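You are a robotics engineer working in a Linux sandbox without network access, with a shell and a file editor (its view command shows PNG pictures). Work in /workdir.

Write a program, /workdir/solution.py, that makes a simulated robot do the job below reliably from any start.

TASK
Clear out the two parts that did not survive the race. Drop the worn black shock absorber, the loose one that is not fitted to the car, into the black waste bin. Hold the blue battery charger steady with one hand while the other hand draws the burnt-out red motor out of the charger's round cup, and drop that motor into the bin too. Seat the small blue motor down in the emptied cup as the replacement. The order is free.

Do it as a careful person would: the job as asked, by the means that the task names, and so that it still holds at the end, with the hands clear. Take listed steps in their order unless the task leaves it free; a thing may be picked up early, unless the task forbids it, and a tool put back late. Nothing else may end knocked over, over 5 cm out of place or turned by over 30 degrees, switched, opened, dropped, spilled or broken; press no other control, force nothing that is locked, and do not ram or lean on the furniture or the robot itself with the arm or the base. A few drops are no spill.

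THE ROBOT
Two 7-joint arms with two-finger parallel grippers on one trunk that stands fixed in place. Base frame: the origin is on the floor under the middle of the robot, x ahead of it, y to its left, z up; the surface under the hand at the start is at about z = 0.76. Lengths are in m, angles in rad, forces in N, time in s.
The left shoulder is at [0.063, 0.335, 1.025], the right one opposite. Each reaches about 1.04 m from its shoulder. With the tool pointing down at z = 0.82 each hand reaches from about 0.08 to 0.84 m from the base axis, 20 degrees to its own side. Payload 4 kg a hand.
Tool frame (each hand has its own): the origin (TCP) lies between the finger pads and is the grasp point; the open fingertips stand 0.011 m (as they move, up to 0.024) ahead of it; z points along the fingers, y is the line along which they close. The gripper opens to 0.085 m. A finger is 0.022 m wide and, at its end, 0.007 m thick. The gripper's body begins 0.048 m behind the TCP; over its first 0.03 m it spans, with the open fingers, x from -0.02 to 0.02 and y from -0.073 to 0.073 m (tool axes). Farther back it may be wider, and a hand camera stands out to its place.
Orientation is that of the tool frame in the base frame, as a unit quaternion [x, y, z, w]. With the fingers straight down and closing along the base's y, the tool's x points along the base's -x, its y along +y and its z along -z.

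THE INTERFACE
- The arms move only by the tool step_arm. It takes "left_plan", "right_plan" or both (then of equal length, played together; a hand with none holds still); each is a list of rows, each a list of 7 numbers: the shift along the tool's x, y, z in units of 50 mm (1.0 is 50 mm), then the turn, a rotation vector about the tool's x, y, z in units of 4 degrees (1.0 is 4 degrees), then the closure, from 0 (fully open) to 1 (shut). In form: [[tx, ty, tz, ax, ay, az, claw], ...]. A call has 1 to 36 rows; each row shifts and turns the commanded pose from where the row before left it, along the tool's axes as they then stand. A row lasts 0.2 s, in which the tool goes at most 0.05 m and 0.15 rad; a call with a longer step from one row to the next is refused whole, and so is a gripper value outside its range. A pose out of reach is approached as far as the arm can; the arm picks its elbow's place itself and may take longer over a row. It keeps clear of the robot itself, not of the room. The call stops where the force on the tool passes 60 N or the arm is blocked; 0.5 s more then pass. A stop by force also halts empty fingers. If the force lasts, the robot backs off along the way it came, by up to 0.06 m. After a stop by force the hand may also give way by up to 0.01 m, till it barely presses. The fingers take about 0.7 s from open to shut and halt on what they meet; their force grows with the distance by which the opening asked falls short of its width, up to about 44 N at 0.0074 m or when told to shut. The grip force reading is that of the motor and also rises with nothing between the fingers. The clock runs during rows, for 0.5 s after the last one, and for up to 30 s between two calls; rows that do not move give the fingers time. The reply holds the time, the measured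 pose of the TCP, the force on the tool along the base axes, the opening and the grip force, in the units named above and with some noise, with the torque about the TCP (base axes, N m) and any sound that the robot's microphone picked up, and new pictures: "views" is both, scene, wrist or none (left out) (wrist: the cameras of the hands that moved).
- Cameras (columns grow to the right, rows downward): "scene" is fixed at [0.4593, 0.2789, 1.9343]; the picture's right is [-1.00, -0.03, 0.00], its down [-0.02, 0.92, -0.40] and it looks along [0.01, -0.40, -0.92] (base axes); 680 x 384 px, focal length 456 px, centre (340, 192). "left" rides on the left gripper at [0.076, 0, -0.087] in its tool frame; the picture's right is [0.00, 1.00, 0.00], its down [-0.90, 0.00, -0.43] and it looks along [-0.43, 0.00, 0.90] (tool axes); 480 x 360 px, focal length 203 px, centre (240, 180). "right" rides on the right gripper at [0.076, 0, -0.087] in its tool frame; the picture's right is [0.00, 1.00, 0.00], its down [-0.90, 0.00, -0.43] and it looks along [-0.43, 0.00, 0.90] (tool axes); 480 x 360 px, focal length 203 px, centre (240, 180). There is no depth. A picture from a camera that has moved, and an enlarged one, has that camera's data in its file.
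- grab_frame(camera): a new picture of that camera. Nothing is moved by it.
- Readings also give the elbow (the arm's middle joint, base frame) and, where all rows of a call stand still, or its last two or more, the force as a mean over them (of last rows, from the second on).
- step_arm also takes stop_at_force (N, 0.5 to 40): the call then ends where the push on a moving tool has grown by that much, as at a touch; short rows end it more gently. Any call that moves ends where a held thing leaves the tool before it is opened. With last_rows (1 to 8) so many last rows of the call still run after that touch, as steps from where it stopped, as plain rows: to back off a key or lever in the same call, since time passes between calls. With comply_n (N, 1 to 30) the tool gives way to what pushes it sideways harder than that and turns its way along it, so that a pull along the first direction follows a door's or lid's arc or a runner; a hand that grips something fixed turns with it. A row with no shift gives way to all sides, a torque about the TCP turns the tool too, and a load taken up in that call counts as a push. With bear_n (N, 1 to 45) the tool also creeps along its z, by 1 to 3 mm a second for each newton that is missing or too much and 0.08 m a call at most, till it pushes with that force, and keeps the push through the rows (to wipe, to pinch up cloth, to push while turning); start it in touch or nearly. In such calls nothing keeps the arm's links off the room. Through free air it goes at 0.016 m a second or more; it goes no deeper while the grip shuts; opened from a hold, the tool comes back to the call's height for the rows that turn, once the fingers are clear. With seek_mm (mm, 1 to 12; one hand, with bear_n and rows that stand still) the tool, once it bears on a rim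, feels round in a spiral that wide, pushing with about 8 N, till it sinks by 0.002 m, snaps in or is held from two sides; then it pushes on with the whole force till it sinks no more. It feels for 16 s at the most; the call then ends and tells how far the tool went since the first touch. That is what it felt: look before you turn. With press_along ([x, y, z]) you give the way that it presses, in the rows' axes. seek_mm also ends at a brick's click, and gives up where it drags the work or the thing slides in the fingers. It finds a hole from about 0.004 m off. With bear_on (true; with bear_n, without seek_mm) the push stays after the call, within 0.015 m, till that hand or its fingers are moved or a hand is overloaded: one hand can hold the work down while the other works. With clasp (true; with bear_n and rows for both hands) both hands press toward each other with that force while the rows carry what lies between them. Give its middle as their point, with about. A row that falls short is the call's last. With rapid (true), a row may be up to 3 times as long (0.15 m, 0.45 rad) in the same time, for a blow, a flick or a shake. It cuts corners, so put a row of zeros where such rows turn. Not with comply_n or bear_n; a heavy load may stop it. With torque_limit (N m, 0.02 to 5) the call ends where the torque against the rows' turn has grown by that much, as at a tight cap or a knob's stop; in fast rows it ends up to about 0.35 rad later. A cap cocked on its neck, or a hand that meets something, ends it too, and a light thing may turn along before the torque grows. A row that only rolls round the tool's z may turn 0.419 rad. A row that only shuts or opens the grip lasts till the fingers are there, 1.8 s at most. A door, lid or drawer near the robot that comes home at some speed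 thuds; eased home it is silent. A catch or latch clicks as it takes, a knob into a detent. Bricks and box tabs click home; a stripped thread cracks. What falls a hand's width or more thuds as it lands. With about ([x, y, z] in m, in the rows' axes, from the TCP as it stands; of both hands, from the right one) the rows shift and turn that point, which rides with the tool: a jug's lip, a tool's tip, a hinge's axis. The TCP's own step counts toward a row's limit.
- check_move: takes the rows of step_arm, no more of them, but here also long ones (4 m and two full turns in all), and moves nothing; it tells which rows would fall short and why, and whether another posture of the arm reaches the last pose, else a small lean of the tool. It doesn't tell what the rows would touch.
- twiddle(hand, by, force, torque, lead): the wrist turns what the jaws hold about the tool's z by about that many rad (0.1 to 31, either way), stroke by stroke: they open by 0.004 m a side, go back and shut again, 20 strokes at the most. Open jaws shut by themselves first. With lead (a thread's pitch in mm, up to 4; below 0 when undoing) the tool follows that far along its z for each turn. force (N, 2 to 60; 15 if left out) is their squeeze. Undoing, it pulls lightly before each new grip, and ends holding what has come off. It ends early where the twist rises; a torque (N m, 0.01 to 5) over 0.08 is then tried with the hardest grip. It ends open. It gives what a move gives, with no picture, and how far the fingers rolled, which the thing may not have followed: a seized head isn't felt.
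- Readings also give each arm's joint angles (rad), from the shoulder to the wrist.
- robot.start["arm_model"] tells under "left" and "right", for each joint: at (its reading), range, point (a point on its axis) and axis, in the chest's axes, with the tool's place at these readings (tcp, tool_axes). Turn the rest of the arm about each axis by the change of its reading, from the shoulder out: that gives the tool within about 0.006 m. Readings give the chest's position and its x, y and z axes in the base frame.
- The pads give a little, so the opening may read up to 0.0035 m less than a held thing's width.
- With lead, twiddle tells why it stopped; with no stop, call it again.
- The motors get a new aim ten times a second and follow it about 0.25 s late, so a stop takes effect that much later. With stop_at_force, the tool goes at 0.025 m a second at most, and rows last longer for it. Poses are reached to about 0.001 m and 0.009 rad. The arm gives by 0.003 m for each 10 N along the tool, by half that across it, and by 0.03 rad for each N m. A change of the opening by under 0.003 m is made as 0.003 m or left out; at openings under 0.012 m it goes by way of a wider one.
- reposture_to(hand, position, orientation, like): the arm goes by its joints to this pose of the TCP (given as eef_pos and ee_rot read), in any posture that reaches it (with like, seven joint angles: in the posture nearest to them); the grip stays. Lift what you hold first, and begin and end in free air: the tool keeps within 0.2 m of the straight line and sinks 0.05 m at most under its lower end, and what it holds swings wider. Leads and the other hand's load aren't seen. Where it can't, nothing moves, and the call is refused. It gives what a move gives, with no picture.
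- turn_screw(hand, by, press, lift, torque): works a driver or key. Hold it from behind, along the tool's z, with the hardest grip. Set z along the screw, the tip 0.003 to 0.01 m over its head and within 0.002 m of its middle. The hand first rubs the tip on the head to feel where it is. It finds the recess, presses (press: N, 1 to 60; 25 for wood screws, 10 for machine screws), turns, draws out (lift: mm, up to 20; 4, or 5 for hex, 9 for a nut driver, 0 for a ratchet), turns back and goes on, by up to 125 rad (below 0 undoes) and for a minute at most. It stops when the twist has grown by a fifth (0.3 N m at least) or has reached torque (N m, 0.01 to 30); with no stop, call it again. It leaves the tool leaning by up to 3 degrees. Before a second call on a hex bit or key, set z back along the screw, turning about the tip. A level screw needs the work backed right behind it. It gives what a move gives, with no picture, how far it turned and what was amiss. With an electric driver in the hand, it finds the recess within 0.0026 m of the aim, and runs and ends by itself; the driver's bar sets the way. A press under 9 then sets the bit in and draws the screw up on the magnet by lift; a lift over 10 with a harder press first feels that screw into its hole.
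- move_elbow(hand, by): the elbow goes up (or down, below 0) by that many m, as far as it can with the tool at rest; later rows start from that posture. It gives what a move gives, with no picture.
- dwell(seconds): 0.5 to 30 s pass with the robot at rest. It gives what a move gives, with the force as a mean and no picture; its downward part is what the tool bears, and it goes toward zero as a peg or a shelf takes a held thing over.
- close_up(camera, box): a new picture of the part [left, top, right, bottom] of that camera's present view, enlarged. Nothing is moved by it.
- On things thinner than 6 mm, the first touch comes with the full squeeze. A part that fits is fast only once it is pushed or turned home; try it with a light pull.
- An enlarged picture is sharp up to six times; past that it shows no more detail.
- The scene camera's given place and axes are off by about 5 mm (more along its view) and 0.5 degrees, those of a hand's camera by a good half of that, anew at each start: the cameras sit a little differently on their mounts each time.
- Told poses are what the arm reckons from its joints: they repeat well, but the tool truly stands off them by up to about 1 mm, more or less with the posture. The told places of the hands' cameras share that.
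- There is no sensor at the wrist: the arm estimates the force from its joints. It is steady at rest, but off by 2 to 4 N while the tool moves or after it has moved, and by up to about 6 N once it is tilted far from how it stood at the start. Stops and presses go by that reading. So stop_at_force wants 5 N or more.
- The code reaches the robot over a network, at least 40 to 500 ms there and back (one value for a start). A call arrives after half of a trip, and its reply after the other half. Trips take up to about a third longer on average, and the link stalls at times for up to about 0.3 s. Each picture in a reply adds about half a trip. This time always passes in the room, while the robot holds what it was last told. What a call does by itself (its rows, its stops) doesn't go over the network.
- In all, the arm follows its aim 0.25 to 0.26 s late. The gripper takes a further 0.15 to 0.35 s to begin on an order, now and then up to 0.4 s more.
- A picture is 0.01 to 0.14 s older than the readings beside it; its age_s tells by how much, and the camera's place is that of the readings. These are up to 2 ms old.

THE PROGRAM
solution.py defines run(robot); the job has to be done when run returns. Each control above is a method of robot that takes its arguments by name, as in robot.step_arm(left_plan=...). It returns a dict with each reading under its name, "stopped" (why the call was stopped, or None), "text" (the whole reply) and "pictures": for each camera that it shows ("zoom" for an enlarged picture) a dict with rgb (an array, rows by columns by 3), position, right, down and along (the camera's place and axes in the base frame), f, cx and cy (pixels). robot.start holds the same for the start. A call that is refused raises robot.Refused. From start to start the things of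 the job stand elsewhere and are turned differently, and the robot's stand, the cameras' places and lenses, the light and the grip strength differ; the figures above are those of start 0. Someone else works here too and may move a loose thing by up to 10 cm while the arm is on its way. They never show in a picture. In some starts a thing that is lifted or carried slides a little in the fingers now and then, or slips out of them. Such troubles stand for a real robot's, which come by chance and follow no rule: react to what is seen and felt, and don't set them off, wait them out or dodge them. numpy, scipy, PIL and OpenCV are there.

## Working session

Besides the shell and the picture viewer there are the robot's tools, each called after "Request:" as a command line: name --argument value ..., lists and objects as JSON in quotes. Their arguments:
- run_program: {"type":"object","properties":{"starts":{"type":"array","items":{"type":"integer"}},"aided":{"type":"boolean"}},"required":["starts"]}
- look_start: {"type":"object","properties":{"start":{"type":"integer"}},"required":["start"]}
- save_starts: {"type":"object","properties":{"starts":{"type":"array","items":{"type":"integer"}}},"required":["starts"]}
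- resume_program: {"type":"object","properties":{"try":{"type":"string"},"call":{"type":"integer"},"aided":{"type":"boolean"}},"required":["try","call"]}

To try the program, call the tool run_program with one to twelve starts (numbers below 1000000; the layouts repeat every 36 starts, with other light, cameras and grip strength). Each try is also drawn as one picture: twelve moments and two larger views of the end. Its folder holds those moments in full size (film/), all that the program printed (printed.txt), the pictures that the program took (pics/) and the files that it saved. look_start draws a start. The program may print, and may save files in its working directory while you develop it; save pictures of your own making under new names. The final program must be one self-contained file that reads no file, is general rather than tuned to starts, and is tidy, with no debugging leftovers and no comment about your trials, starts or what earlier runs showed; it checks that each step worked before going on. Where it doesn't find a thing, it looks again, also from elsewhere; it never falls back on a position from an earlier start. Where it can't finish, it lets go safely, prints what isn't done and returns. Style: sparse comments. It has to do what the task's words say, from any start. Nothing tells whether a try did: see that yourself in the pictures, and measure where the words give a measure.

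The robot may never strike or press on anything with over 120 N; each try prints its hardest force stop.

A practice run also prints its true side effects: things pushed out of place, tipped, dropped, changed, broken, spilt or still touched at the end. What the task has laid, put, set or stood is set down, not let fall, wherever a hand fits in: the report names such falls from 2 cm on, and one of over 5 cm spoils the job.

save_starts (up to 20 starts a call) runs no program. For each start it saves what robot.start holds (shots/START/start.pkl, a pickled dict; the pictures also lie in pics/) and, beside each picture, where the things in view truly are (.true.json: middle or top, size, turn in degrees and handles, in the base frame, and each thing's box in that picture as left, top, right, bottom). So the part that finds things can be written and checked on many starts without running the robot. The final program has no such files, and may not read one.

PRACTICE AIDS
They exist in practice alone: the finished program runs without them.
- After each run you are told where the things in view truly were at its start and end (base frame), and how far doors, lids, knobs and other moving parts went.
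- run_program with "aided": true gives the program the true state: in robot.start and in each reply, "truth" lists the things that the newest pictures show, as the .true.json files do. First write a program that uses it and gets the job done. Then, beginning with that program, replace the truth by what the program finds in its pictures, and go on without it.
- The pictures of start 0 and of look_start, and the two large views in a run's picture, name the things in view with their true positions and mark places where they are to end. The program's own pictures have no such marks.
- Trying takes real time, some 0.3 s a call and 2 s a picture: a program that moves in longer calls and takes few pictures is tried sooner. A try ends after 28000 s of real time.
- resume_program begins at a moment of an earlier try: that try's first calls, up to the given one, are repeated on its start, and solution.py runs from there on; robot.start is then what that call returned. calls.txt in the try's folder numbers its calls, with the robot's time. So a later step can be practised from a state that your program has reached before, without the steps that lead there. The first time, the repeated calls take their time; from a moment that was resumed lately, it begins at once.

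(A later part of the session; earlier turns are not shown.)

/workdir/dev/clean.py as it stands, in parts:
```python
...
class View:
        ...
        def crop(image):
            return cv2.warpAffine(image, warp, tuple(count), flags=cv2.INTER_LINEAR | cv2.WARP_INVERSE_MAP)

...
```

```bash
cd /workdir; cat dev/harness.py; cat dev/brief.sh; ls runs | tail -12; tail -60 runs/023_start31/dbg.txt; cat runs/023_start31/printed.txt
```

```text
import pickle, time, traceback, functools
DBG = open("dbg.txt", "w")
LOG = []
def dbg(*a): print(*a, file=DBG, flush=True)
def _f(v, k=3): return "[" + " ".join(f"{x:.{k}f}" for x in np.ravel(v)) + "]"
def _desc(r):
    z = r.rotation[:, 2]
    return f"{r.hand[0]} {_f(r.position)} az{np.degrees(np.arctan2(z[1], z[0])):.0f} t{np.degrees(np.arccos(min(1, -z[2]))):.0f}{'v' if r.rotation[2, 0] < -0.05 else ''} w{r.width * 1000:.0f} m{r.merit:.1f}"
_run = run
_S = {"truth": {}, "pics": 0, "depth": 0}
def _wrap(cls, name, show=lambda *a, **k: "", res=None):
    f = getattr(cls, name)
    @functools.wraps(f)
    def g(self, *a, **k):
        pilot = getattr(self, "pilot", self)
        dbg(" " * _S["depth"] + f"{name} {show(*a, **k)} t={pilot.state['t']:.0f}")
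        _S["depth"] += 1
        try:
            r = f(self, *a, **k)
            if res: dbg(" " * _S["depth"] + "->", res(self, r, *a))
            return r
        except Trouble as e:
            if not hasattr(e, "told"): dbg(" " * _S["depth"] + "!!", type(e).__name__, e); e.told = 1
            raise
        finally:
            _S["depth"] -= 1
    setattr(cls, name, g)
def _err(name, pose):
    T = _S["truth"]
    key = {"bin": "waste bin", "charger": "battery charger", "shock": "shock absorber"}.get(name, "electric motor")
    c = pose[0] + (pose[1][:, 2] * 0.027 if name in ("red", "blue") else 0)
    ts = T.get(key)
    s = f"{_f(c)} " + (f"yaw{np.degrees(yaw_of(pose)):.0f}" if name in ("bin", "charger") else f"ax{_f(pose[1][:, 2], 2)}")
    if not ts: return s
    t = min(ts, key=lambda t: np.linalg.norm(c - t["centre"]))
    e = (c - t["centre"]) * 1000
    return s + f" err{_f(e[:2] if name in ('bin', 'charger') else e, 1)} true yaw{t['yaw']:.0f} tilt{t['tilt']:.0f}"
_call = Pilot.call
def _loud(self, tool, **a):
    try:
        r = _call(self, tool, **a)
    except NoWay as e:
        dbg("REFUSED", e, {k: _f(v) for k, v in a.items() if k in ("position", "like")}, [_f(self.joints(h)) for h in HANDS])
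        raise
    if r.get("pictures"):
        _S["pics"] += 1
        for cam, pic in r["pictures"].items():
            LOG.append(dict(n=_S["pics"], cam=a.get("camera"), zoom=cam == "zoom", pic=pic, truth=r.get("truth"), known=dict(_S["job"].sight.known), clutter=(_S["job"].sight.lumps, _S["job"].sight.cords), load=dict(self.load),
                            held=(_S["job"].hand, _S["job"].held, _S["job"].grasp), state={k: v for k, v in self.state.items() if k not in ("pictures", "text", "truth")}))
        now = {}
        for t in r.get("truth") or []:
            if "centre" in t: now.setdefault(t["name"], []).append(t)
        _S["truth"].update(now)
    extra = [l for l in r["text"].split("\n") if l and not l.startswith(("left_", "right_", "chest", "t:", "truth", "left joints", "right joints")) and "cx and cy" not in l]
    extra = [l[:170] for l in extra if "taken" not in l]
    if extra and not r.get("pictures"): dbg(" " * _S["depth"] + "#", tool, self.state["t"], extra)
    return r
Pilot.call = _loud
for _n in ("discard", "pick_up", "close_in"): _wrap(Job, _n, lambda n, *a: n)
for _n in ("seat_blue", "draw_red", "throw_away", "put_down", "hover", "push_out"): _wrap(Job, _n)
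_wrap(Job, "carry", res=lambda s, r, *a: f"{_f(s.pilot.aim[s.hand][0])} tilt {np.degrees(np.arccos(-s.pilot.aim[s.hand][1][2, 2].clip(-1, 1))):.0f}")
_wrap(Job, "lower_into_bin", res=lambda s, r, *a: _f(s.pilot.aim[s.hand][0]))
_wrap(Job, "lower_into_cup", res=lambda s, r, *a: f"{r} base {_f(s.pilot.pose(s.hand)[0] + s.pilot.pose(s.hand)[1] @ s.grasp[0], 4)} F{_f(s.pilot.force(s.hand), 1)}")
_wrap(Job, "pinch", lambda n, r, *a: _desc(r), lambda s, _, n, r, *a: f"width {s.pilot.width(r.hand):.4f}")
_wrap(Job, "come_to", lambda r: _desc(r))
_wrap(Pilot, "park", lambda h, *a: h)
_wrap(Sight, "search", lambda n: n)
_wrap(Sight, "orient", res=lambda s, r: f"bench {_f(s.known['bench'][0])} {np.degrees(yaw_of(s.known['bench'])):.0f} " + " ".join(_err(n, p) for n, p in s.known.items() if n != "bench"))
_wrap(Sight, "look_down_on", lambda p: _f(p), lambda s, r, *a: r)
_wrap(Sight, "in_hand", res=lambda s, r, h, n, g, v: f"pic{_S['pics']} moved {_f((r[0] - g[0]) * 1000, 1)} " + _err(n, (s.pilot.pose(h)[0] + s.pilot.pose(h)[1] @ r[0], s.pilot.pose(h)[1] @ r[1])))
_note, _forget, _detect, _review = Sight.note, Sight.forget, Sight.detect, Sight.review
def _n(self, name, pose): dbg(" " * _S["depth"] + f"= {name} pic{_S['pics']}", _err(name, pose)); _note(self, name, pose)
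def _g(self, name):
    if name in self.known: dbg(" " * _S["depth"] + f"forget {name} pic{_S['pics']}")
    _forget(self, name)
def _d(self, name, hand, view):
    r = _detect(self, name, hand, view)
    if not r: dbg(" " * _S["depth"] + f"NOT SEEN {name} pic{_S['pics']}")
    return r
_clutter = Sight.note_clutter
def _r(self, view):
    was = self.lumps; _clutter(self, view)
    if was.shape != self.lumps.shape and len(self.lumps): dbg(" " * _S["depth"] + f"lumps {len(self.lumps)} {_f(self.lumps.min(0))} {_f(self.lumps.max(0))} cords {len(self.cords)}")
Sight.note, Sight.forget, Sight.detect, Sight.note_clutter = _n, _g, _d, _r
_init = Job.__init__
def _i(self, robot):
    _init(self, robot); _S["job"] = self
    for h in HANDS:
        if self.pilot.width(h) < 0.08: self.pilot.grip(h, OPEN)
Job.__init__ = _i
def run(robot):
    try:
        _run(robot)
    except Exception:
        dbg(traceback.format_exc()); print("CRASH", traceback.format_exc()[-300:])
    finally:
        s = _S["job"].sight
        dbg("end t", _S["job"].pilot.state["t"], "cpu", round(time.process_time()))
        pickle.dump(dict(log=LOG, white=s.white, mount=s.mount, start={k: v for k, v in robot.start.items() if k != "pictures"}), open("log.pkl", "wb"))
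#!/bin/bash
for d in "$@"; do echo "== $d"; grep -E '!!|NOT SEEN|REFUSED|forget|put_down|seek|spiral|-> False|end t|Traceback' $d/dbg.txt | cut -c1-150; done
020_start28
020_start31
020_start33
020_start5
020_start7
020_start9
021_start15
021_start5
021_start9
022_start31
023_start31
024_start15
  = bin pic53 [0.324 -0.195 0.760] yaw0 err[0.0 0.0] true yaw140 tilt0
  lower_into_bin  t=236
   -> [0.324 -0.215 0.850]
seat_blue  t=246
 pick_up blue t=246
  close_in blue t=246
   come_to l [0.789 0.197 0.822] az30 t20 w60 m2.5 t=246
   = blue pic55 [0.795 0.202 0.800] ax[0.00 0.00 1.00] err[0.5 -0.9 0.0] true yaw63 tilt0
   forget shock pic55
   lumps 9 [0.816 0.028 0.795] [0.840 0.060 0.795] cords 96
   come_to l [0.792 0.200 0.822] az30 t20 w60 m2.6 t=258
  pinch l [0.792 0.200 0.822] az30 t20 w60 m2.6 t=263
   -> width 0.0353
  # step_arm 271.6 ['stopped in row 7 (left hand): the held thing left the tool; the commanded pose is now the measured one']
  !! Upset the blue motor slipped out of the fingers
seat_blue  t=276
 search blue t=276
  look_down_on [0.800 0.203 0.793] t=276
   -> left
  = blue pic60 [0.795 0.202 0.800] ax[0.00 0.00 1.00] err[0.1 -0.4 0.0] true yaw64 tilt0
  = shock pic60 [0.754 -0.077 0.768] ax[-0.02 -1.00 0.00] err[-1.5 3.0 0.0] true yaw-98 tilt180
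  lumps 8 [0.824 0.028 0.795] [0.840 0.060 0.795] cords 81
 pick_up blue t=277
  close_in blue t=277
   come_to l [0.792 0.200 0.822] az30 t20 w60 m2.5 t=277
   = blue pic62 [0.795 0.201 0.800] ax[0.00 0.00 1.00] err[0.4 -0.5 0.0] true yaw64 tilt0
   lumps 9 [0.824 0.028 0.795] [0.912 0.060 0.795] cords 81
   come_to l [0.792 0.200 0.822] az30 t20 w60 m2.6 t=288
  pinch l [0.792 0.200 0.822] az30 t20 w60 m2.6 t=292
   -> width 0.0353
 hover  t=300
  carry  t=300
   -> [0.563 0.048 0.911] tilt 20
 lower_into_cup  t=305
  in_hand  t=305
   -> pic66 moved [0.1 0.9 0.9] [0.567 0.049 0.888] ax[0.00 -0.00 1.00] err[-0.4 -1.2 -0.8] true yaw59 tilt0
  = charger pic67 [0.518 0.090 0.800] yaw-16 err[-1.4 0.7] true yaw-16 tilt0
  # step_arm 308.8 ["stopped in row 5 (left hand): the force on the tool changed by as much as was asked; the commanded pose now lies on the row's line, as far along as the tool got"]
  -> True base [0.5646 0.0529 0.8013] F[-1.2 0.4 0.1]
 = blue pic67 [0.565 0.053 0.828] ax[-0.00 0.00 1.00] err[-2.5 2.9 -60.7] true yaw59 tilt0
 = charger pic69 [0.518 0.089 0.800] yaw-16 err[-0.9 0.4] true yaw-16 tilt0
 = blue pic70 [0.564 0.053 0.827] ax[0.00 0.00 1.00] err[-0.0 -0.9 -2.0] true yaw59 tilt0
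discard shock t=312
 pick_up shock t=312
  close_in shock t=312
   come_to r [0.750 -0.084 0.788] az44 t20 w56 m-1.3 t=312
   = shock pic72 [0.757 -0.081 0.768] ax[0.00 -1.00 0.00] err[0.7 -1.4 0.0] true yaw-98 tilt180
   come_to r [0.753 -0.087 0.788] az45 t15 w46 m-1.4 t=321
  pinch r [0.753 -0.087 0.788] az45 t15 w46 m-1.4 t=325
   -> width 0.0161
 throw_away  t=333
  carry  t=333
   park left t=333
   -> [0.324 -0.195 1.100] tilt 0
  = bin pic76 [0.325 -0.196 0.760] yaw0 err[0.0 0.0] true yaw140 tilt0
  lower_into_bin  t=344
   -> [0.325 -0.196 0.970]
  # step_arm 347.2 ['heard: thud']
park right t=351
end t 353.5 cpu 64
Done: the shock absorber and the red motor are in the bin, and the blue motor is in the cup.
```

```bash
cd /workdir; head -90 runs/023_start31/dbg.txt | cut -c1-170; ls runs/023_start31 runs/023_start31/film
```

```text
orient  t=48
 lumps 6 [0.836 0.032 0.795] [0.840 0.052 0.795] cords 0
 lumps 10 [0.820 0.032 0.795] [0.852 0.048 0.795] cords 0
 -> bench [0.892 0.080 0.760] 0 [0.525 0.093 0.800] yaw-17 err[6.0 4.0] true yaw-16 tilt0 [0.320 -0.195 0.760] yaw0 err[-4.0 0.0] true yaw140 tilt0
search blue t=59
 look_down_on [0.842 0.030 0.793] t=59
  -> left
 NOT SEEN blue pic7
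 lumps 12 [0.816 0.032 0.795] [0.876 0.048 0.795] cords 52
 look_down_on [0.892 0.180 0.793] t=68
  -> left
 = blue pic9 [0.792 0.198 0.800] ax[0.00 0.00 1.00] err[0.0 0.3 0.0] true yaw63 tilt0
 lumps 18 [0.820 0.024 0.795] [0.948 0.248 0.795] cords 90
= red pic9 [0.571 0.056 0.829] ax[0.00 0.00 1.00] err[5.1 2.8 0.0] true yaw-16 tilt0
discard shock t=74
 search shock t=74
  look_down_on [0.842 0.030 0.793] t=74
   -> left
  = shock pic11 [0.755 -0.089 0.768] ax[0.13 -0.99 0.00] err[-0.9 2.0 0.0] true yaw-76 tilt36
  lumps 22 [0.816 0.024 0.795] [0.948 0.248 0.795] cords 85
 pick_up shock t=76
  close_in shock t=76
   come_to r [0.753 -0.097 0.788] az73 t20 w56 m-0.6 t=76
   = shock pic13 [0.756 -0.092 0.768] ax[0.12 -0.99 0.00] err[0.0 -0.5 0.0] true yaw-76 tilt36
   come_to r [0.755 -0.100 0.788] az77 t20 w56 m-0.4 t=85
  pinch r [0.755 -0.100 0.788] az77 t20 w56 m-0.4 t=87
   -> width 0.0149
  # step_arm 94.6 ['stopped in row 4 (right hand): the held thing left the tool; the commanded pose is now the measured one']
  !! Upset the shock absorber slipped out of the fingers
discard shock t=98
 search shock t=98
  look_down_on [0.755 -0.100 0.793] t=98
   -> right
  = shock pic18 [0.757 -0.090 0.768] ax[0.01 -1.00 0.00] err[1.7 -0.5 0.0] true yaw-85 tilt72
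 pick_up shock t=101
  close_in shock t=101
   come_to r [0.755 -0.098 0.788] az71 t20 w56 m-0.3 t=101
   = shock pic20 [0.757 -0.090 0.768] ax[0.05 -1.00 -0.00] err[1.8 -1.3 0.0] true yaw-85 tilt72
   come_to r [0.755 -0.099 0.788] az73 t20 w56 m-0.3 t=107
  pinch r [0.755 -0.099 0.788] az73 t20 w56 m-0.3 t=109
   -> width 0.0152
  # step_arm 116.6 ['stopped in row 4 (right hand): the held thing left the tool; the commanded pose is now the measured one']
  !! Upset the shock absorber slipped out of the fingers
discard shock t=121
 search shock t=121
  look_down_on [0.755 -0.098 0.793] t=121
   -> right
  = shock pic25 [0.759 -0.088 0.768] ax[0.03 -1.00 0.00] err[0.9 -0.3 0.0] true yaw-93 tilt127
 pick_up shock t=123
  close_in shock t=123
   come_to r [0.757 -0.097 0.788] az72 t20 w56 m-0.3 t=123
   = shock pic27 [0.759 -0.089 0.768] ax[0.07 -1.00 -0.00] err[0.8 -1.3 0.0] true yaw-93 tilt127
   come_to r [0.757 -0.098 0.788] az74 t20 w56 m-0.4 t=129
  pinch r [0.757 -0.098 0.788] az74 t20 w56 m-0.4 t=131
   -> width 0.0149
  # step_arm 138.8 ['stopped in row 4 (right hand): the held thing left the tool; the commanded pose is now the measured one']
  !! Upset the shock absorber slipped out of the fingers
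discard shock t=143
 search shock t=143
  look_down_on [0.757 -0.098 0.793] t=143
   -> right
  = shock pic32 [0.758 -0.088 0.768] ax[0.01 -1.00 0.00] err[1.0 -0.6 0.0] true yaw-96 tilt144
 pick_up shock t=145
  close_in shock t=145
   come_to r [0.756 -0.096 0.788] az71 t20 w56 m-0.3 t=145
   = shock pic34 [0.758 -0.088 0.768] ax[0.01 -1.00 0.00] err[1.2 -1.1 0.0] true yaw-96 tilt144
   come_to r [0.756 -0.096 0.788] az71 t20 w56 m-0.2 t=151
  pinch r [0.756 -0.096 0.788] az71 t20 w56 m-0.2 t=153
   -> width 0.0143
  # step_arm 160.8 ['stopped in row 4 (right hand): the held thing left the tool; the commanded pose is now the measured one']
  !! Upset the shock absorber slipped out of the fingers
discard shock t=165
 search shock t=165
  look_down_on [0.755 -0.096 0.793] t=165
   -> right
  = shock pic39 [0.758 -0.083 0.768] ax[-0.13 -0.99 0.00] err[1.8 1.9 0.0] true yaw-105 tilt178
  lumps 21 [0.816 0.032 0.795] [0.948 0.248 0.795] cords 63
 pick_up shock t=167
  close_in shock t=167
   come_to r [0.754 -0.091 0.788] az63 t20 w56 m-0.1 t=167
   = shock pic41 [0.757 -0.086 0.768] ax[-0.13 -0.99 0.00] err[1.1 -1.2 0.0] true yaw-105 tilt178
   come_to r [0.754 -0.094 0.788] az67 t20 w56 m0.0 t=173
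  pinch r [0.754 -0.094 0.788] az67 t20 w56 m0.0 t=175
   !! Trouble the grip missed the shock absorber
discard red t=185
 draw_red  t=185
  close_in charger t=185
   come_to l [0.466 0.153 0.827] az-107 t5v w22 m6.2 t=185
   = charger pic45 [0.519 0.086 0.800] yaw-16 err[0.0 -3.4] true yaw-16 tilt0
   come_to l [0.460 0.144 0.827] az-106 t5v w22 m6.4 t=197
runs/023_start31:
calls.txt
dbg.txt
film
film.png
log.pkl
pics
printed.txt
solution.py

runs/023_start31/film:
00_44s.png
01_60s.png
02_85s.png
03_99s.png
04_118s.png
05_136s.png
06_165s.png
07_196s.png
08_230s.png
09_273s.png
10_327s.png
11_354s.png
```

```bash
cd /workdir; cat dev/p3b_sight.py
```

```text
class Sight:
    """Keeps track of where the things are."""

    SURE = {"bin": 0.45, "charger": 0.24, "red": 0.45, "blue": 0.45, "shock": 0.42}
    CELLS = np.dstack(np.meshgrid(np.arange(0.1, 1.15, 0.004), np.arange(-0.8, 0.8, 0.004), [0.0]))

    def __init__(self, pilot):
        self.pilot, self.known = pilot, {}
        self.lost = {"shock": None, "blue": None}  # things to be found, and where they last were
        self.white, self.mount = {}, {}
        self.dark = np.zeros((2, *self.CELLS.shape[:2]), bool)
        self.lumps, self.cords = np.empty((2, 0, 3))

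    def solids(self, without=()):
        solids = [solid for name, pose in self.known.items() if name not in without for solid in SOLIDS[name](pose)]
        return solids + [post(lump, 0.02, 0.825) for lump in self.lumps]

    def cords_near(self, point, reach):
        return [post(cord, 0.003, cord[2] + 0.01) for cord in self.cords if np.linalg.norm(cord - point) < reach]

    def ground(self, point):
        if "charger" in self.known and within(DECK, local(self.known["charger"], point)):
            return DECK_Z
        xy = local(board_of(self.known["bench"]), point)
        return BOARD_Z if within(BOARD, xy) else PLATE_Z if within(PLATE, xy) else TABLE_Z

    def cup(self):
        return np.r_[placed(self.known["charger"], CUP), CUP_FLOOR_Z]

    def in_cup(self, name):
        if name not in self.known or "charger" not in self.known:
            return False
        off = self.known[name][0] - self.cup()
        return self.known[name][1][2, 2] > 0.98 and abs(off[2]) < 0.008 and np.hypot(*off[:2]) < 0.009

    def in_bin(self, point, margin):
        return np.linalg.norm((point - self.known["bin"][0])[..., :2], axis=-1) < BIN_RADIUS - margin

    def board_edge(self):
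        """If the shock absorber lies too close along the pit board for a finger: the way out from that edge,
        and the shift along it that gets it past the board's free corner."""
        (middle, rotation), board = self.known["shock"], board_of(self.known["bench"])
        xy = local(board, middle)
        off = np.abs(xy) - BOARD[1::2]
        k = np.argmax(off)
        out, sense = board[1][:, k] * np.sign(xy[k]), -1 if k else 1
        if middle[2] > BOARD_Z + 0.003 or off[k] > 0.026 or abs(out @ rotation[:, 2]) > 0.5:
            return None
        return out, board[1][:, 1 - k] * (sense * (BOARD[1::2][1 - k] + 0.037) - xy[1 - k])

    def note(self, name, pose):
        riders = [motor for motor in ("red", "blue") if name == "charger" and self.in_cup(motor)]
        self.known[name] = pose
        self.lost.pop(name, None)
        for motor in riders:
            self.known[motor] = upright(*self.cup())

    def view(self, camera, picture, load=True):
        pilot = self.pilot
        bodies = [pilot.arms[h].body(pilot.joints(h), pilot.balls(h) if load else hand_balls(pilot.width(h))) for h in HANDS]
        if camera in self.mount:
            picture = {**picture, "position": picture["position"] + pilot.pose(camera)[1] @ self.mount[camera]}
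        view = View(picture, self.white.get(camera), np.vstack([body[0][0] for body in bodies]),
                    np.concatenate([body[1] for body in bodies]) * 1.1 + 0.001)
        self.white[camera] = view.white
        return view

    def look(self, camera):
        picture = self.pilot.call("grab_frame", camera=camera)["pictures"][camera]
        if camera in HANDS and camera not in self.mount:
            self.mount[camera] = mount_error(self.view(camera, picture), self.pilot.pose(camera), self.pilot.width(camera))
        view, bench = self.view(camera, picture), self.known.get("bench")
        if bench:
            self.known["bench"] = bench[0] + view.bench_error(bench), bench[1]
        return view

    def zoom(self, camera, view, name, pose, load=True):
        """An enlarged view of the thing."""
        pixels = np.clip(np.vstack([outline[2] for outline in view.outlines(name, pose)]), 0, view.size)
        share = np.clip(np.max((np.ptp(pixels, axis=0) * 1.1 + 30) / view.size), 0.25, 1)
        corner = np.clip((pixels.min(0) + pixels.max(0) - share * view.size) / 2, 0, (1 - share) * view.size)
        frame = [int(v) for v in (*corner, *(corner + share * view.size))]
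        return self.view(camera, self.pilot.call("close_up", camera=camera, box=frame)["pictures"]["zoom"], load)

    def orient(self):
        """Finds the bench, the bin and the charger, with the wrists turned anew for each further look."""
        pilot, views = self.pilot, []
        for roll in (0, 1.2, -2.4):
            for hand in HANDS if roll else ():
                pilot.glide(hand, [(pilot.aim[hand][0], pilot.aim[hand][1] @ turn(UP, roll))])
            views += [self.look(camera) for camera in ("scene", *HANDS)]
            (best, rough), (second, _) = overlay(views, "bench", TABLE_Z, 0.77, 0.01, np.radians(np.arange(0, 360, 5)), 2)
            yaws = yaw_of(rough) + np.radians(np.arange(-3, 4))
            self.known["bench"] = overlay(views, "bench", TABLE_Z, 0.77, 0.004, yaws, 1)[0][1]
            for name in ("bin", "charger"):
                score, pose = self.candidates(views, name)[0]
                if score > self.SURE[name]:
                    self.known[name] = pose
            if best > 1.1 * second and len(self.known) == 3:
                break
        if best <= 1.1 * second or "bin" not in self.known:
            raise Trouble("the bench and the bin cannot be made out")
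        for view in views:
            self.note_clutter(view)

    def may_lie(self, view, point):
        """Whether the view could show a loose thing here, rather than something of like colour on the bench."""
        xy, tall = local(self.known["bench"], point), [box(self.known["bench"], *part) for part in FIXTURES + CALIPER]
        line = point + UP * 0.01 + unit(view.eye - point) * np.arange(0.01, 0.25, 0.015)[:, None]
        return within(TABLE, xy, 0.02) and distance_to(tall, line).min() > -0.008

    def candidates(self, views, name):
        """Likenesses and poses of the thing in the pictures, the best first."""
        if name == "bin":
            return best_first(polish(views, name, pose, 0.02) for _, pose in overlay(views, name, TABLE_Z, 0.98, 0.01, np.zeros(1)))
        if name == "charger":
            poses = overlay(views, name, DECK_Z, DECK_Z, 0.005, np.radians(np.arange(0, 360, 10)), 4)
            return best_first(polish(views, name, pose, 0.008, 0.1) for _, pose in poses)
        found = []
        for view in views:
            for pixel in view.blobs(LOOKS[name][0][0], BOARD_Z):
                levels = [level for level in (TABLE_Z, BOARD_Z, DECK_Z) if self.may_lie(view, view.on_level(pixel, level + 0.01))]
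                poses = [(view.on_level(pixel, level + height) - r @ middle_of(name), r)
                         for level in levels for r, height in rests(name, level)
                         if abs(self.ground(view.on_level(pixel, level + height)) - level) < 0.007]
                poses = best_first((likeness([view], name, pose), pose) for pose in poses)
                if poses and poses[0][0] > -0.15:
                    poses = best_first(polish([view], name, pose, 0.003, 0.15, (1,)) for _, pose in poses[:12])
                    found.append(best_first(polish([view], name, pose, 0.002, 0.08) for _, pose in poses[:3])[0])
        return best_first(found)

    def settle(self, view, name, pose):
        """Fits the thing to the picture's edges, and then to the surface that it stands or lies on."""
        if name == "charger":
            base, rotation = view.fit(name, pose, [0.01, 0.01, 0.0015, 0, 0, 0.05])
            return np.r_[base[:2], DECK_Z], rotation
        free = view.fit(name, pose, [0.01, 0.01, 0.008, 0.15, 0.15, 0.15])
        middle, axis = free[0] + free[1] @ middle_of(name), free[1][:, 2]
        if axis[2] > 0.975:
            rotation, height, swing = np.eye(3), middle_of(name)[2], 0
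        elif abs(axis[2]) < (0.35 if name == "shock" else 0.2):
            rotation, height, swing = pointing(unit(axis * [1, 1, 0])), SHOCK_RADIUS if name == "shock" else MOTOR_RADIUS, 0.1
        else:
            return free
        length = np.outer((-0.018, 0, 0.018), rotation[:, 2])
        levels = np.array([max(map(self.ground, middle + length + offset)) for offset in 0.005 * heading(np.arange(8) * np.pi / 4)])
        misses = middle[2] + 0.002 - height - levels
        if np.abs(misses).min() > (0.006 + 0.02 * np.linalg.norm(view.eye - middle) if swing else 0.025):
            return free
        middle = view.on_level(view.project(middle), levels[np.argmin(np.abs(misses))] + height)
        return view.fit(name, (middle - rotation @ middle_of(name), rotation), [0.005, 0.005, 0, 0, 0, swing], reach=0.003)

    def in_sight(self, view, name):
        pose = self.known[name]
        middle = pose[0] + pose[1] @ middle_of(name) * [1, 1, 0] + UP * 0.02
        line = middle + (view.eye - middle) * np.linspace(0.1, 1, 15)[:, None]
        return view.likeness(name, pose)[1] > 0.75 and distance_to(self.solids((name,)), line).min() > 0.01

    def forget(self, name):
        if name in self.known and name not in ("bin", "charger"):
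            self.lost[name] = self.known.pop(name)[0]

    def detect(self, name, hand, view):
        """Looks for the thing in a hand's view, first where it was, and makes sure of it in an enlarged view."""
        def guesses():
            if name in self.known:
                yield self.near_known(view, name)
            yield from self.candidates([view], name)[:3]

        for score, pose in guesses():
            if score > 0.5 * self.SURE[name]:
                near = self.zoom(hand, view, name, pose)
                tries = [(0, pose)] + ([] if name == "charger" else self.candidates([near], name)[:1])
                fits = [(rough, self.settle(near, name, guess)) for rough, guess in tries]
                fits = [(likeness([near], name, fit), rough, fit) for rough, fit in fits]
                score, pose = max(max(fit[:2]) for fit in fits), best_first(fits)[0][2]
            if score > self.SURE[name]:
                self.note(name, pose)
                return True
        return False

    def near_known(self, view, name):
        return polish([view], name, self.known[name], 0.004, 0.05)

    def has_moved(self, name, hand):
        view = self.look(hand)
        score, pose = self.near_known(view, name)
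        return view.likeness(name, self.known[name])[1] > 0.4 and (
            score < 0.3 * self.SURE[name] or np.linalg.norm(pose[0] - self.known[name][0]) > 0.012)

    def review(self, view, but):
        """Takes note of what else the view shows: things that have moved, and clutter."""
        for name in [name for name in ("charger", "red", "blue", "shock") if name != but]:
            gone = name in self.known and self.in_sight(view, name) and self.near_known(view, name)[0] < 0.1
            if gone:
                self.forget(name)
            if gone or name in self.lost:
                score, pose = next(iter(self.candidates([view], name)), (0, None))
                if score > self.SURE[name]:
                    self.note(name, pose)
        self.note_clutter(view)

    def note_clutter(self, view):
        """Maps dark things on the open bench: thick ones like the charger's plug, and thin ones like its cord."""
        bench, close = self.known["bench"], view.eye[2] < TABLE_Z + 0.48
        solids = [solid for name, pose in self.known.items() if name != "bench" for solid in SOLIDS[name](pose)]
        solids += [box(bench, *fixture[:4], max(fixture[4], 0.81)) for fixture in FIXTURES]
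        free = cv2.erode(view.free, np.ones((9, 9)), borderValue=0)
        free[int(0.62 * len(free)):] *= view.eye[2] > 1.6
        open_bench = within(TABLE, local(bench, self.CELLS), -0.02) & ~within(PLATE, local(board_of(bench), self.CELLS), 0.025)
        found = []
        for dark, level, size, usable in zip(self.dark, (0.795, 0.768), (7, 1), (True, close)):
            points = self.CELLS + UP * level
            pixels = view.project(points)
            now = sample(view.colour.max(2), pixels) < np.where(dark, 0.58, 0.48)
            news = usable & open_bench & (now != dark) & (sample(free, pixels) > 0.9) & (unit(view.eye - points)[..., 2] > 0.72)
            lines = points[news][:, None] + (view.eye - points[news])[:, None] * np.linspace(0, 1, 20)[:, None] ** 2
            news[news] = distance_to(solids, lines).min(1) > 0.008
            dark[news] = now[news]
            spots = points[cv2.erode(np.uint8(dark), cv2.getStructuringElement(cv2.MORPH_ELLIPSE, (size, size))) > 0]
            spots = spots[np.unique(spots // 0.012, axis=0, return_index=True)[1]]
            found.append(spots[distance_to(solids, spots) > 0.015])
        self.lumps, self.cords = found

    def inspect(self, name, hand):
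        """Looks at the thing from where the hand is, and searches for it if it is not to be seen from there."""
        view = self.look(hand)
        if self.detect(name, hand, view):
            self.review(view, name)
        else:
            self.search(name)

    def search(self, name):
        """Looks over the bench from above, place by place, till the thing is seen."""
        self.forget(name)
        bench = self.known["bench"]
        places = placed(bench, [(-0.05, -0.05), (0.0, 0.1), (-0.3, 0.0), (-0.55, 0.05), (-0.3, 0.33), (-0.55, 0.35),
                                (-0.18, -0.3), (-0.42, -0.25), (-0.62, -0.2), (-0.5, -0.5), (-0.15, -0.52)])
        hints, last = [], self.known[name][0] if name in self.known else self.lost.get(name)
        if last is not None:
            places = places[np.argsort(np.linalg.norm(places - last[:2], axis=1))]
            hints = [pose[0][:2] for score, pose in self.candidates([self.look("scene")], name)[:1] if score > 0.25]
            hints.append(last[:2])
        for place in (*hints, *places):
            hand = self.look_down_on(np.r_[place, BOARD_Z + 0.02])
            if hand:
                view = self.look(hand)
                if self.detect(name, hand, view):
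                    self.review(view, name)
                    return
                self.note_clutter(view)
        raise Missing(f"the {NAMES[name]} is nowhere to be seen")

    def need(self, *names):
        for name in names:
            if name not in self.known:
                self.search(name)

    def look_down_on(self, point):
        """Brings a free hand's camera over the point, and tells which; None if neither gets there."""
        pilot, solids, found = self.pilot, self.solids(), []
        azimuth, tilt, roll, distance = grid(np.radians(np.arange(0, 360, 30)), np.radians([0, 15, 30, 45, 60]),
                                             np.radians(np.arange(0, 360, 45)), [0.27, 0.35, 0.43])
        rotation = leaning(azimuth, tilt, roll)
        line = rotation @ unit(np.array([-0.2, 0, 1]))
        eye = point - line * distance[:, None]
        clear = distance_to(solids, point + (eye - point)[:, None] * np.linspace(0.3, 1, 8)[:, None]).min(1)
        merit = -5 * line[:, 2] - 5 * distance + 25 * np.minimum(clear, 0.04)
        for hand in [h for h in HANDS if h != pilot.busy and not len(pilot.load[h])]:
            q, index = pilot.arms[hand].postures(eye - rotation @ CAMERA, rotation, (0.0,))
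            if len(q):
                good = (pilot.arms[hand].slack(q) > 0.2) & (pilot.clearance(hand, q, solids) > 0.03) & (clear[index] > 0)
                score = merit[index] - 0.3 * np.linalg.norm(q - pilot.joints(hand), axis=1)
                found += [(score[k], hand, q[k]) for k in np.flatnonzero(good)]
        for _, hand, q in best_first(found)[:30:10]:
            try:
                if pilot.claw[hand] < 1:
                    pilot.grip(hand, 0)
                pilot.travel(hand, q, solids)
            except NoWay:
                continue
            return hand
        return None

    def follow_charger(self):
        """Follows the charger in the scene camera, if it has been moved."""
        view, was = self.look("scene"), self.known["charger"]
        here, _ = polish([view], "charger", was, 0.004, shares=(1,))
        score, pose = self.candidates([view], "charger")[0]
        if (view.likeness("charger", was)[1] > 0.4 and score > max(here + 0.15, 1.3 * self.SURE["charger"])
                and 0.02 < np.linalg.norm(pose[0] - was[0]) < 0.13):
            self.note("charger", pose)

    def follow_bin(self, camera):
        """Makes sure of the bin, if the camera shows its rim; the scene camera is only good for large shifts."""
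        rim = self.look(camera).rim_near(self.known["bin"][0])
        if rim is not None and (camera in HANDS or not self.in_bin(rim, BIN_RADIUS - 0.035)):
            self.note("bin", upright(*rim[:2], TABLE_Z))
        return rim is not None

    def in_hand(self, hand, name, grasp, view):
        """The held motor's pose in the tool frame, as the hand's camera sees it now."""
        p, r = self.pilot.pose(hand)
        pose = (p + r @ grasp[0], r @ grasp[1])
        near = self.zoom(hand, view, name, pose, load=False)
        fits = []
        for tilt in (None, -0.4, -0.2, 0.0, 0.2, 0.4):
            swing = turn(r[:, 1], tilt or 0.0)
            fit = near.fit(name, (p + swing @ (pose[0] - p), swing @ pose[1]),
                           [0.005, 0.001, 0.005, 0, 0 if tilt is None else 0.2, 0], r)
            support = near.likeness(name, fit)[0] + 0.2 * np.log(1 + len(near.edges(name, fit, 2)[0]))
            fits.append((support + 0.05 * (tilt is None), fit))
        fit = best_first(fits)[0][1]
        return ((fit[0] - p) @ r, r.T @ fit[1]) if near.likeness(name, fit)[0] > 0.3 else grasp
```

View /workdir/runs/023_start31/film.png

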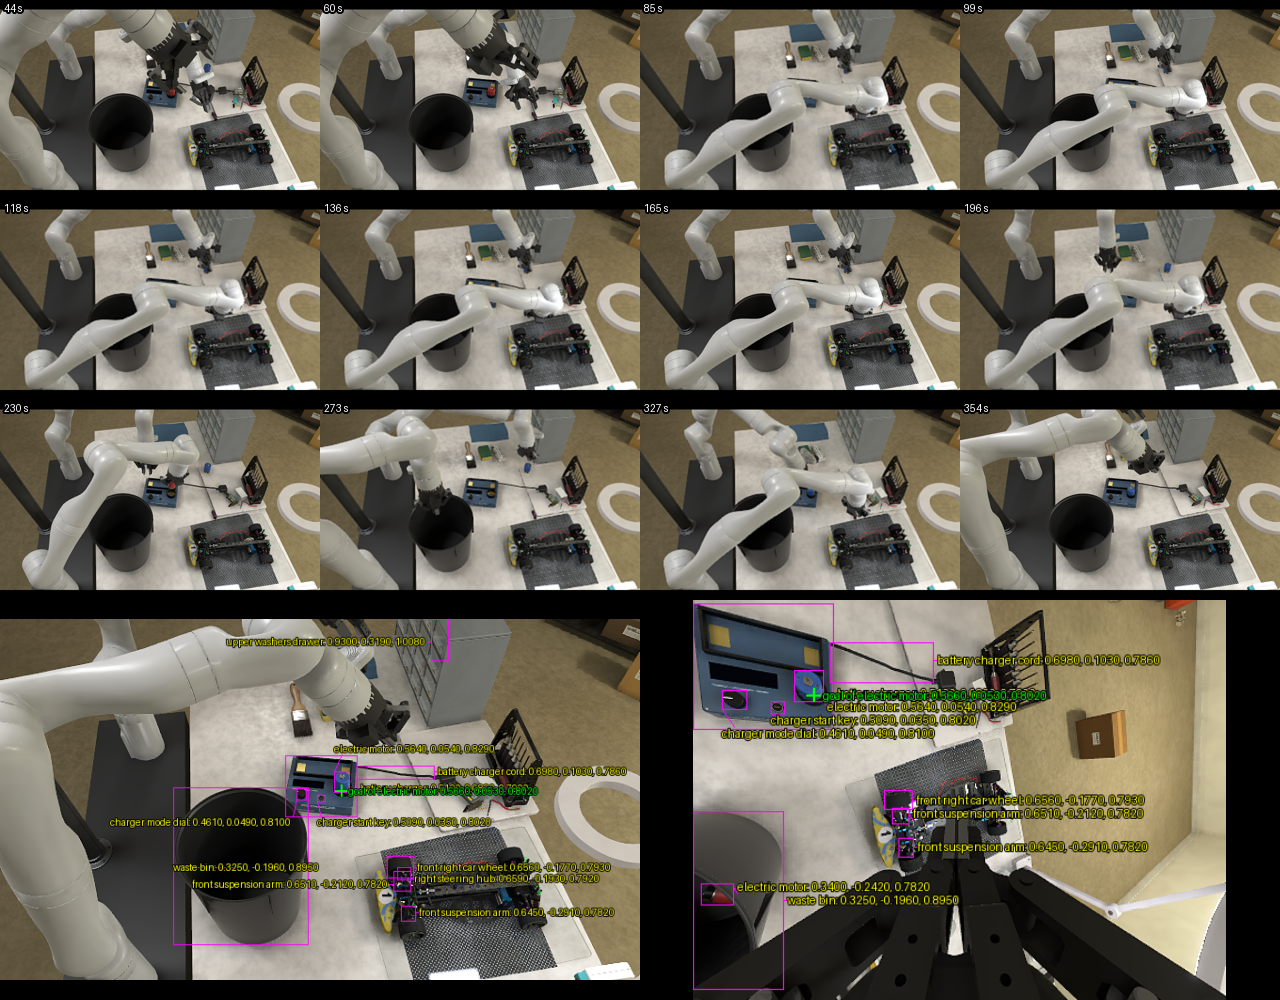

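```bash
cd /workdir; cat dev/p2_pilot.py
```

```text
class Trouble(Exception):
    """A step that did not work; it may be tried anew."""


class NoWay(Trouble):
    """No clear move was found, and none was made."""


class Missing(Trouble):
    """A thing was searched for in vain."""


class Upset(Trouble):
    """The thing was moved, or has slipped out of the fingers."""


def other(hand):
    return HANDS[hand == "left"]


def between(p0, r0, p1, r1, shares):
    """Poses (pose, step) at these shares of the straight way from one pose to another."""
    p0, p1 = np.broadcast_arrays(np.atleast_2d(p0), np.atleast_2d(p1))
    r0, r1 = (np.array(np.broadcast_to(r, (len(p0), 3, 3))) for r in (r0, r1))
    twist = Rotation.from_matrix(r0.transpose(0, 2, 1) @ r1).as_rotvec()[:, None] * shares[:, None]
    turned = Rotation.from_rotvec(twist.reshape(-1, 3)).as_matrix().reshape(len(p0), -1, 3, 3)
    return p0[:, None] + (p1 - p0)[:, None] * shares[:, None], r0[:, None] @ turned


def joint_line(a, b):
    return np.linspace(a, b, int(np.max(np.abs(b - a) * [1, 1, 0.8, 0.8, 0.5, 0.5, 0.2]) / 0.025) + 2)


class Pilot:
    """Moves the arms clear of the room and of each other."""

    def __init__(self, robot):
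        self.robot, self.state = robot, robot.start
        chest, axes = np.array(self.state["chest position"]), np.array(self.state["chest axes"])
        self.arms = {h: Arm(robot.start["arm_model"][h], chest, axes) for h in HANDS}
        self.aim = {h: self.pose(h) for h in HANDS}
        self.claw = dict.fromkeys(HANDS, 0.0)
        self.load = {h: np.empty((0, 5)) for h in HANDS}
        self.busy = None
        self.trunk = [post(self.arms[h].points[0], 0.045, 1.0) for h in HANDS]
        self.trunk += [post(chest[:2] - [0.08, 0], 0.05, 1.9), post(chest[:2] - [0.03, 0], 0.13, 1.9, 1.58)]
        self.random = np.random.default_rng(0)

    def pose(self, hand):
        return np.array(self.state[hand + "_eef_pos"]), Rotation.from_quat(self.state[hand + "_ee_rot"]).as_matrix()

    def joints(self, hand):
        return np.array(self.state[hand + "_joint angles"])

    def width(self, hand):
        return float(np.clip(self.state[hand + "_width"], 0, OPEN))

    def force(self, hand):
        return np.array(self.state[hand + "_force"])

    def balls(self, hand):
        return np.vstack([hand_balls(self.width(hand)), self.load[hand]])

    def body(self, hand, q=None):
        return self.arms[hand].body(self.joints(hand) if q is None else q, self.balls(hand))

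    def clearance(self, hand, q, solids, balls=None, both=None):
        """Room to spare in each posture. The other arm counts when it is busy, or as told."""
        flat = np.reshape(q, (-1, 7))
        centres, radii, wanted = self.arms[hand].body(flat, self.balls(hand) if balls is None else balls)
        spare = (distance_to(solids, centres) - radii - wanted).min(1)
        spare = np.minimum(spare, (distance_to(self.trunk, centres[:, 8:]) - radii[8:]).min(1) - 0.02)
        if self.busy == other(hand) if both is None else both:
            mate, mate_radii, _ = self.body(other(hand))
            spare = np.minimum(spare, gap_between(centres, radii, mate[0], mate_radii) - 0.012)
        return spare.reshape(np.shape(q)[:-1])

    def call(self, tool, **arguments):
        try:
            reply = getattr(self.robot, tool)(**arguments)
        except self.robot.Refused as refusal:
            raise NoWay(f"{tool} was refused: {refusal}") from None
        if "left_eef_pos" in reply:
            self.state = reply
        return reply

    def rows(self, hand, positions, rotations, **options):
        """Steps through the poses, a row each. Returns why it stopped early, if it did."""
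        for first in range(0, len(positions), 36):
            (p, r), plan = self.aim[hand], []
            for p1, r1 in zip(positions[first:first + 36], rotations[first:first + 36]):
                twist = np.degrees(Rotation.from_matrix(r.T @ r1).as_rotvec()) / 4
                plan.append([float(v) for v in (*(r.T @ (p1 - p) / 0.05), *twist, self.claw[hand])])
                p, r = p1, r1
            stopped = self.call("step_arm", **{hand + "_plan": plan}, views="none", **options)["stopped"]
            adrift = np.linalg.norm(self.pose(hand)[0] - p) > 0.003 and np.linalg.norm(self.force(hand)) < 8
            short = "short" in self.state["text"]
            self.aim[hand] = self.pose(hand) if stopped or short or adrift or "bear_n" in options else (p, r)
            if stopped:
                return stopped
        return None

    def glide(self, hand, stations, pace=0.03, **options):
        """Straight moves through (position, rotation) stations, eased at their ends."""
        positions, rotations = [], []
        for (p0, r0), (p1, r1) in itertools.pairwise([self.aim[hand], *stations]):
            length = max(np.linalg.norm(p1 - p0) / pace, Rotation.from_matrix(r0.T @ r1).magnitude() / 0.11)
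            count = int(1.3 * length) + 1
            shares = np.arange(1, count + 1) / count
            p, r = between(p0, r0, p1, r1, shares - 0.3 * np.sin(2 * np.pi * shares) / (2 * np.pi))
            positions += list(p[0])
            rotations += list(r[0])
        return self.rows(hand, positions, rotations, **options)

    def shift(self, hand, by, pace=0.03, **options):
        return self.glide(hand, [(self.aim[hand][0] + by, self.aim[hand][1])], pace, **options)

    def stay(self, hand, count=1, **options):
        return self.rows(hand, [self.aim[hand][0]] * count, [self.aim[hand][1]] * count, **options)

    def grip(self, hand, width):
        self.claw[hand] = float(1 - width / OPEN)
        self.stay(hand)
        return self.width(hand)

    def bear(self, hand, force, count=4, **options):
        down = [float(v) for v in self.aim[hand][1].T @ -UP]
        return self.stay(hand, count, bear_n=force, press_along=down, **options)

    def route(self, hand, goal, solids, both):
        """Joint-space corners of a clear way to the goal posture, or None."""
        arm, start = self.arms[hand], self.joints(hand)
        nodes = start + (goal - start) * self.random.uniform(0, 1, (900, 1))
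        nodes += self.random.normal(size=nodes.shape) * self.random.uniform(0.05, 0.7, (900, 1))
        nodes[:, 1] -= self.random.uniform(0, 0.4, 900)
        nodes = nodes[arm.slack(nodes) > 0.1]
        room = self.clearance(hand, nodes, solids, both=both)
        ends = self.clearance(hand, [start, goal], solids, both=both)
        for margin in (0.035, 0.015, 0.0):
            corners = np.vstack([start, goal, nodes[room > margin + 0.01][:250]])
            cost = np.linalg.norm((corners[:, None] - corners) * [1, 1, 0.7, 0.7, 0.4, 0.4, 0.2], axis=2) + 0.15
            tried = {}
            for _ in range(120):
                before = dijkstra(cost, indices=1, return_predecessors=True)[1]
                if before[0] < 0:
                    break
                way = [0]
                while way[-1] != 1:
                    way.append(before[way[-1]])
                for edge in itertools.pairwise(way):
                    if edge not in tried:
                        line = joint_line(*corners[list(edge)])
                        off = np.linalg.norm(line[:, None] - corners[:2], axis=2)
                        wanted = np.minimum(margin, (ends - 0.003 + 0.04 * off).min(1))
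                        tried[edge] = np.all(self.clearance(hand, line, solids, both=both) >= wanted)
                    if not tried[edge]:
                        cost[edge] = cost[edge[::-1]] = 0
                        break
                else:
                    return corners[way]
        return None

    def swing(self, hand, a, b, depth=0):
        """Goes from posture a to b by the joints, in halves where that is too wide a move for one call."""
        p, r, _, _ = self.arms[hand].forward(np.linspace(a, b, 15))
        stray = np.linalg.norm(p - np.linspace(p[0], p[-1], 15), axis=1).max()
        if depth == 4 or (stray < 0.1 and p[:, 2].min() > min(p[0, 2], p[-1, 2]) - 0.03):
            try:
                stopped = self.call("reposture_to", hand=hand, position=p[-1].tolist(), like=b.tolist(),
                                    orientation=Rotation.from_matrix(r[-1]).as_quat().tolist())["stopped"]
            except NoWay:
                if depth == 4:
                    raise
            else:
                self.aim[hand] = self.pose(hand) if stopped else (p[-1], r[-1])
                if stopped:
                    raise Trouble(f"the {hand} arm was stopped: {stopped}")
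                return
        self.swing(hand, a, (a + b) / 2, depth + 1)
        self.swing(hand, (a + b) / 2, b, depth + 1)

    def travel(self, hand, goal, solids, then=()):
        """Goes to a posture through free air; the other arm makes way for that and for the postures in then."""
        ahead = np.reshape([goal, *then], (-1, 7))
        way = None
        if self.busy == other(hand) or self.clearance(hand, ahead, solids[:0], both=True).min() > 0.05:
            way = self.route(hand, goal, solids, True)
        if way is None and self.busy is None:
            way = self.route(hand, goal, solids, False)
            if way is not None:
                swept = np.vstack([joint_line(a, b) for a, b in itertools.pairwise(way)] + [ahead])
                self.make_way(other(hand), swept, solids)
        if way is None:
            raise NoWay(f"there is no clear way for the {hand} arm")
        for a, b in itertools.pairwise(way):
            self.swing(hand, a, b)

    def make_way(self, hand, swept, solids):
        """Parks this arm, if it is in the way of the postures that the other one is going to pass."""
        mate, radii, _ = self.body(other(hand), swept[np.linspace(0, len(swept) - 1, 24).astype(int)])
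        mate = mate.reshape(-1, 3), np.tile(radii, 24)
        if gap_between(*self.body(hand)[:2], *mate)[0] < 0.04:
            self.park(hand, solids, mate)

    def park(self, hand, solids, mate=None):
        """Raises the hand beside its shoulder, away from the other arm or from the balls in mate."""
        arm, side = self.arms[hand], 1 if hand == "left" else -1
        if mate is None:
            centres, radii, _ = self.body(other(hand))
            mate = centres[0], radii
        bearing, reach, height, spin, tilt = grid(side * np.radians(np.arange(-20, 121, 20)), [0.28, 0.38], [1.2, 1.3, 1.4],
                                                  np.radians([-120, -60, 0, 60, 120]), [0, 0.6])
        spots = arm.shoulder * [1, 1, 0] + heading(bearing) * (reach + 0.3 * tilt)[:, None] + UP * height[:, None]
        q, _ = arm.postures(spots, leaning(bearing, tilt, spin), (0.0, -0.6 * side, 0.6 * side))
        room = np.minimum(gap_between(*self.body(hand, q)[:2], *mate), self.clearance(hand, q, solids, both=True))
        merit = 20 * np.minimum(room, 0.12) - np.linalg.norm((q - self.joints(hand)) * 0.5, axis=1)
        for k in [k for k in np.argsort(-merit) if room[k] > 0.025 and arm.slack(q[k]) > 0.1][:40:8]:
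            way = self.route(hand, q[k], solids, True)
            if way is not None:
                for a, b in itertools.pairwise(way):
                    self.swing(hand, a, b)
                return
        raise NoWay(f"the {hand} arm cannot make way")
```

```bash
cd /workdir; python - <<'E'
from PIL import Image
import glob
fs=sorted(glob.glob('runs/023_start31/film/*.png'))
im=Image.open(fs[0]); print(im.size)
W,H=im.size
out=Image.new('RGB',(4*400,3*330))
for i,f in enumerate(fs):
    im=Image.open(f).crop((int(W*.55),int(H*.27),int(W*.87),int(H*.73))).resize((400,330),Image.LANCZOS)
    out.paste(im,((i%4)*400,(i//4)*330))
out.save('v/a.png')
E
head -32 runs/023_start31/calls.txt | cut -c1-120; sed -n 90,112p runs/023_start31/dbg.txt | cut -c1-160
```

```text
(640, 400)
1 0.1 s grab_frame
2 0.2 s grab_frame
3 0.7 s grab_frame
4 6.6 s step_arm
5 11.7 s reposture_to
6 11.8 s grab_frame
7 14.7 s reposture_to
8 14.8 s grab_frame
9 15.2 s close_up
10 17.5 s reposture_to
11 17.6 s grab_frame
12 18.0 s close_up
13 21.1 s step_arm
14 25.1 s reposture_to
15 25.9 s step_arm
16 26.0 s grab_frame
17 26.1 s close_up
18 28.2 s step_arm
19 28.3 s grab_frame
20 30.4 s step_arm
21 30.4 s grab_frame
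22 32.7 s step_arm
23 34.3 s step_arm
24 36.4 s step_arm
25 36.5 s grab_frame
26 40.8 s reposture_to
27 42.4 s step_arm
28 43.8 s step_arm
29 46.4 s dwell
30 47.9 s step_arm
31 48.0 s grab_frame
32 48.2 s grab_frame
   come_to l [0.460 0.144 0.827] az-106 t5v w22 m6.4 t=197
  pinch l [0.460 0.144 0.827] az-106 t5v w22 m6.4 t=199
   -> width 0.0040
  close_in red t=207
   come_to r [0.566 0.046 0.851] az100 t20 w60 m1.5 t=207
   = red pic49 [0.566 0.052 0.827] ax[0.00 0.00 1.00] err[0.1 -0.9 -2.0] true yaw-16 tilt0
   come_to r [0.567 0.049 0.849] az100 t20 w60 m1.6 t=212
  pinch r [0.567 0.049 0.849] az100 t20 w60 m1.6 t=214
   -> width 0.0357
 throw_away  t=230
  carry  t=230
   -> [0.320 -0.195 1.100] tilt 0
  = bin pic53 [0.324 -0.195 0.760] yaw0 err[0.0 0.0] true yaw140 tilt0
  lower_into_bin  t=236
   -> [0.324 -0.215 0.850]
seat_blue  t=246
 pick_up blue t=246
  close_in blue t=246
   come_to l [0.789 0.197 0.822] az30 t20 w60 m2.5 t=246
   = blue pic55 [0.795 0.202 0.800] ax[0.00 0.00 1.00] err[0.5 -0.9 0.0] true yaw63 tilt0
   forget shock pic55
   lumps 9 [0.816 0.028 0.795] [0.840 0.060 0.795] cords 96
   come_to l [0.792 0.200 0.822] az30 t20 w60 m2.6 t=258
```

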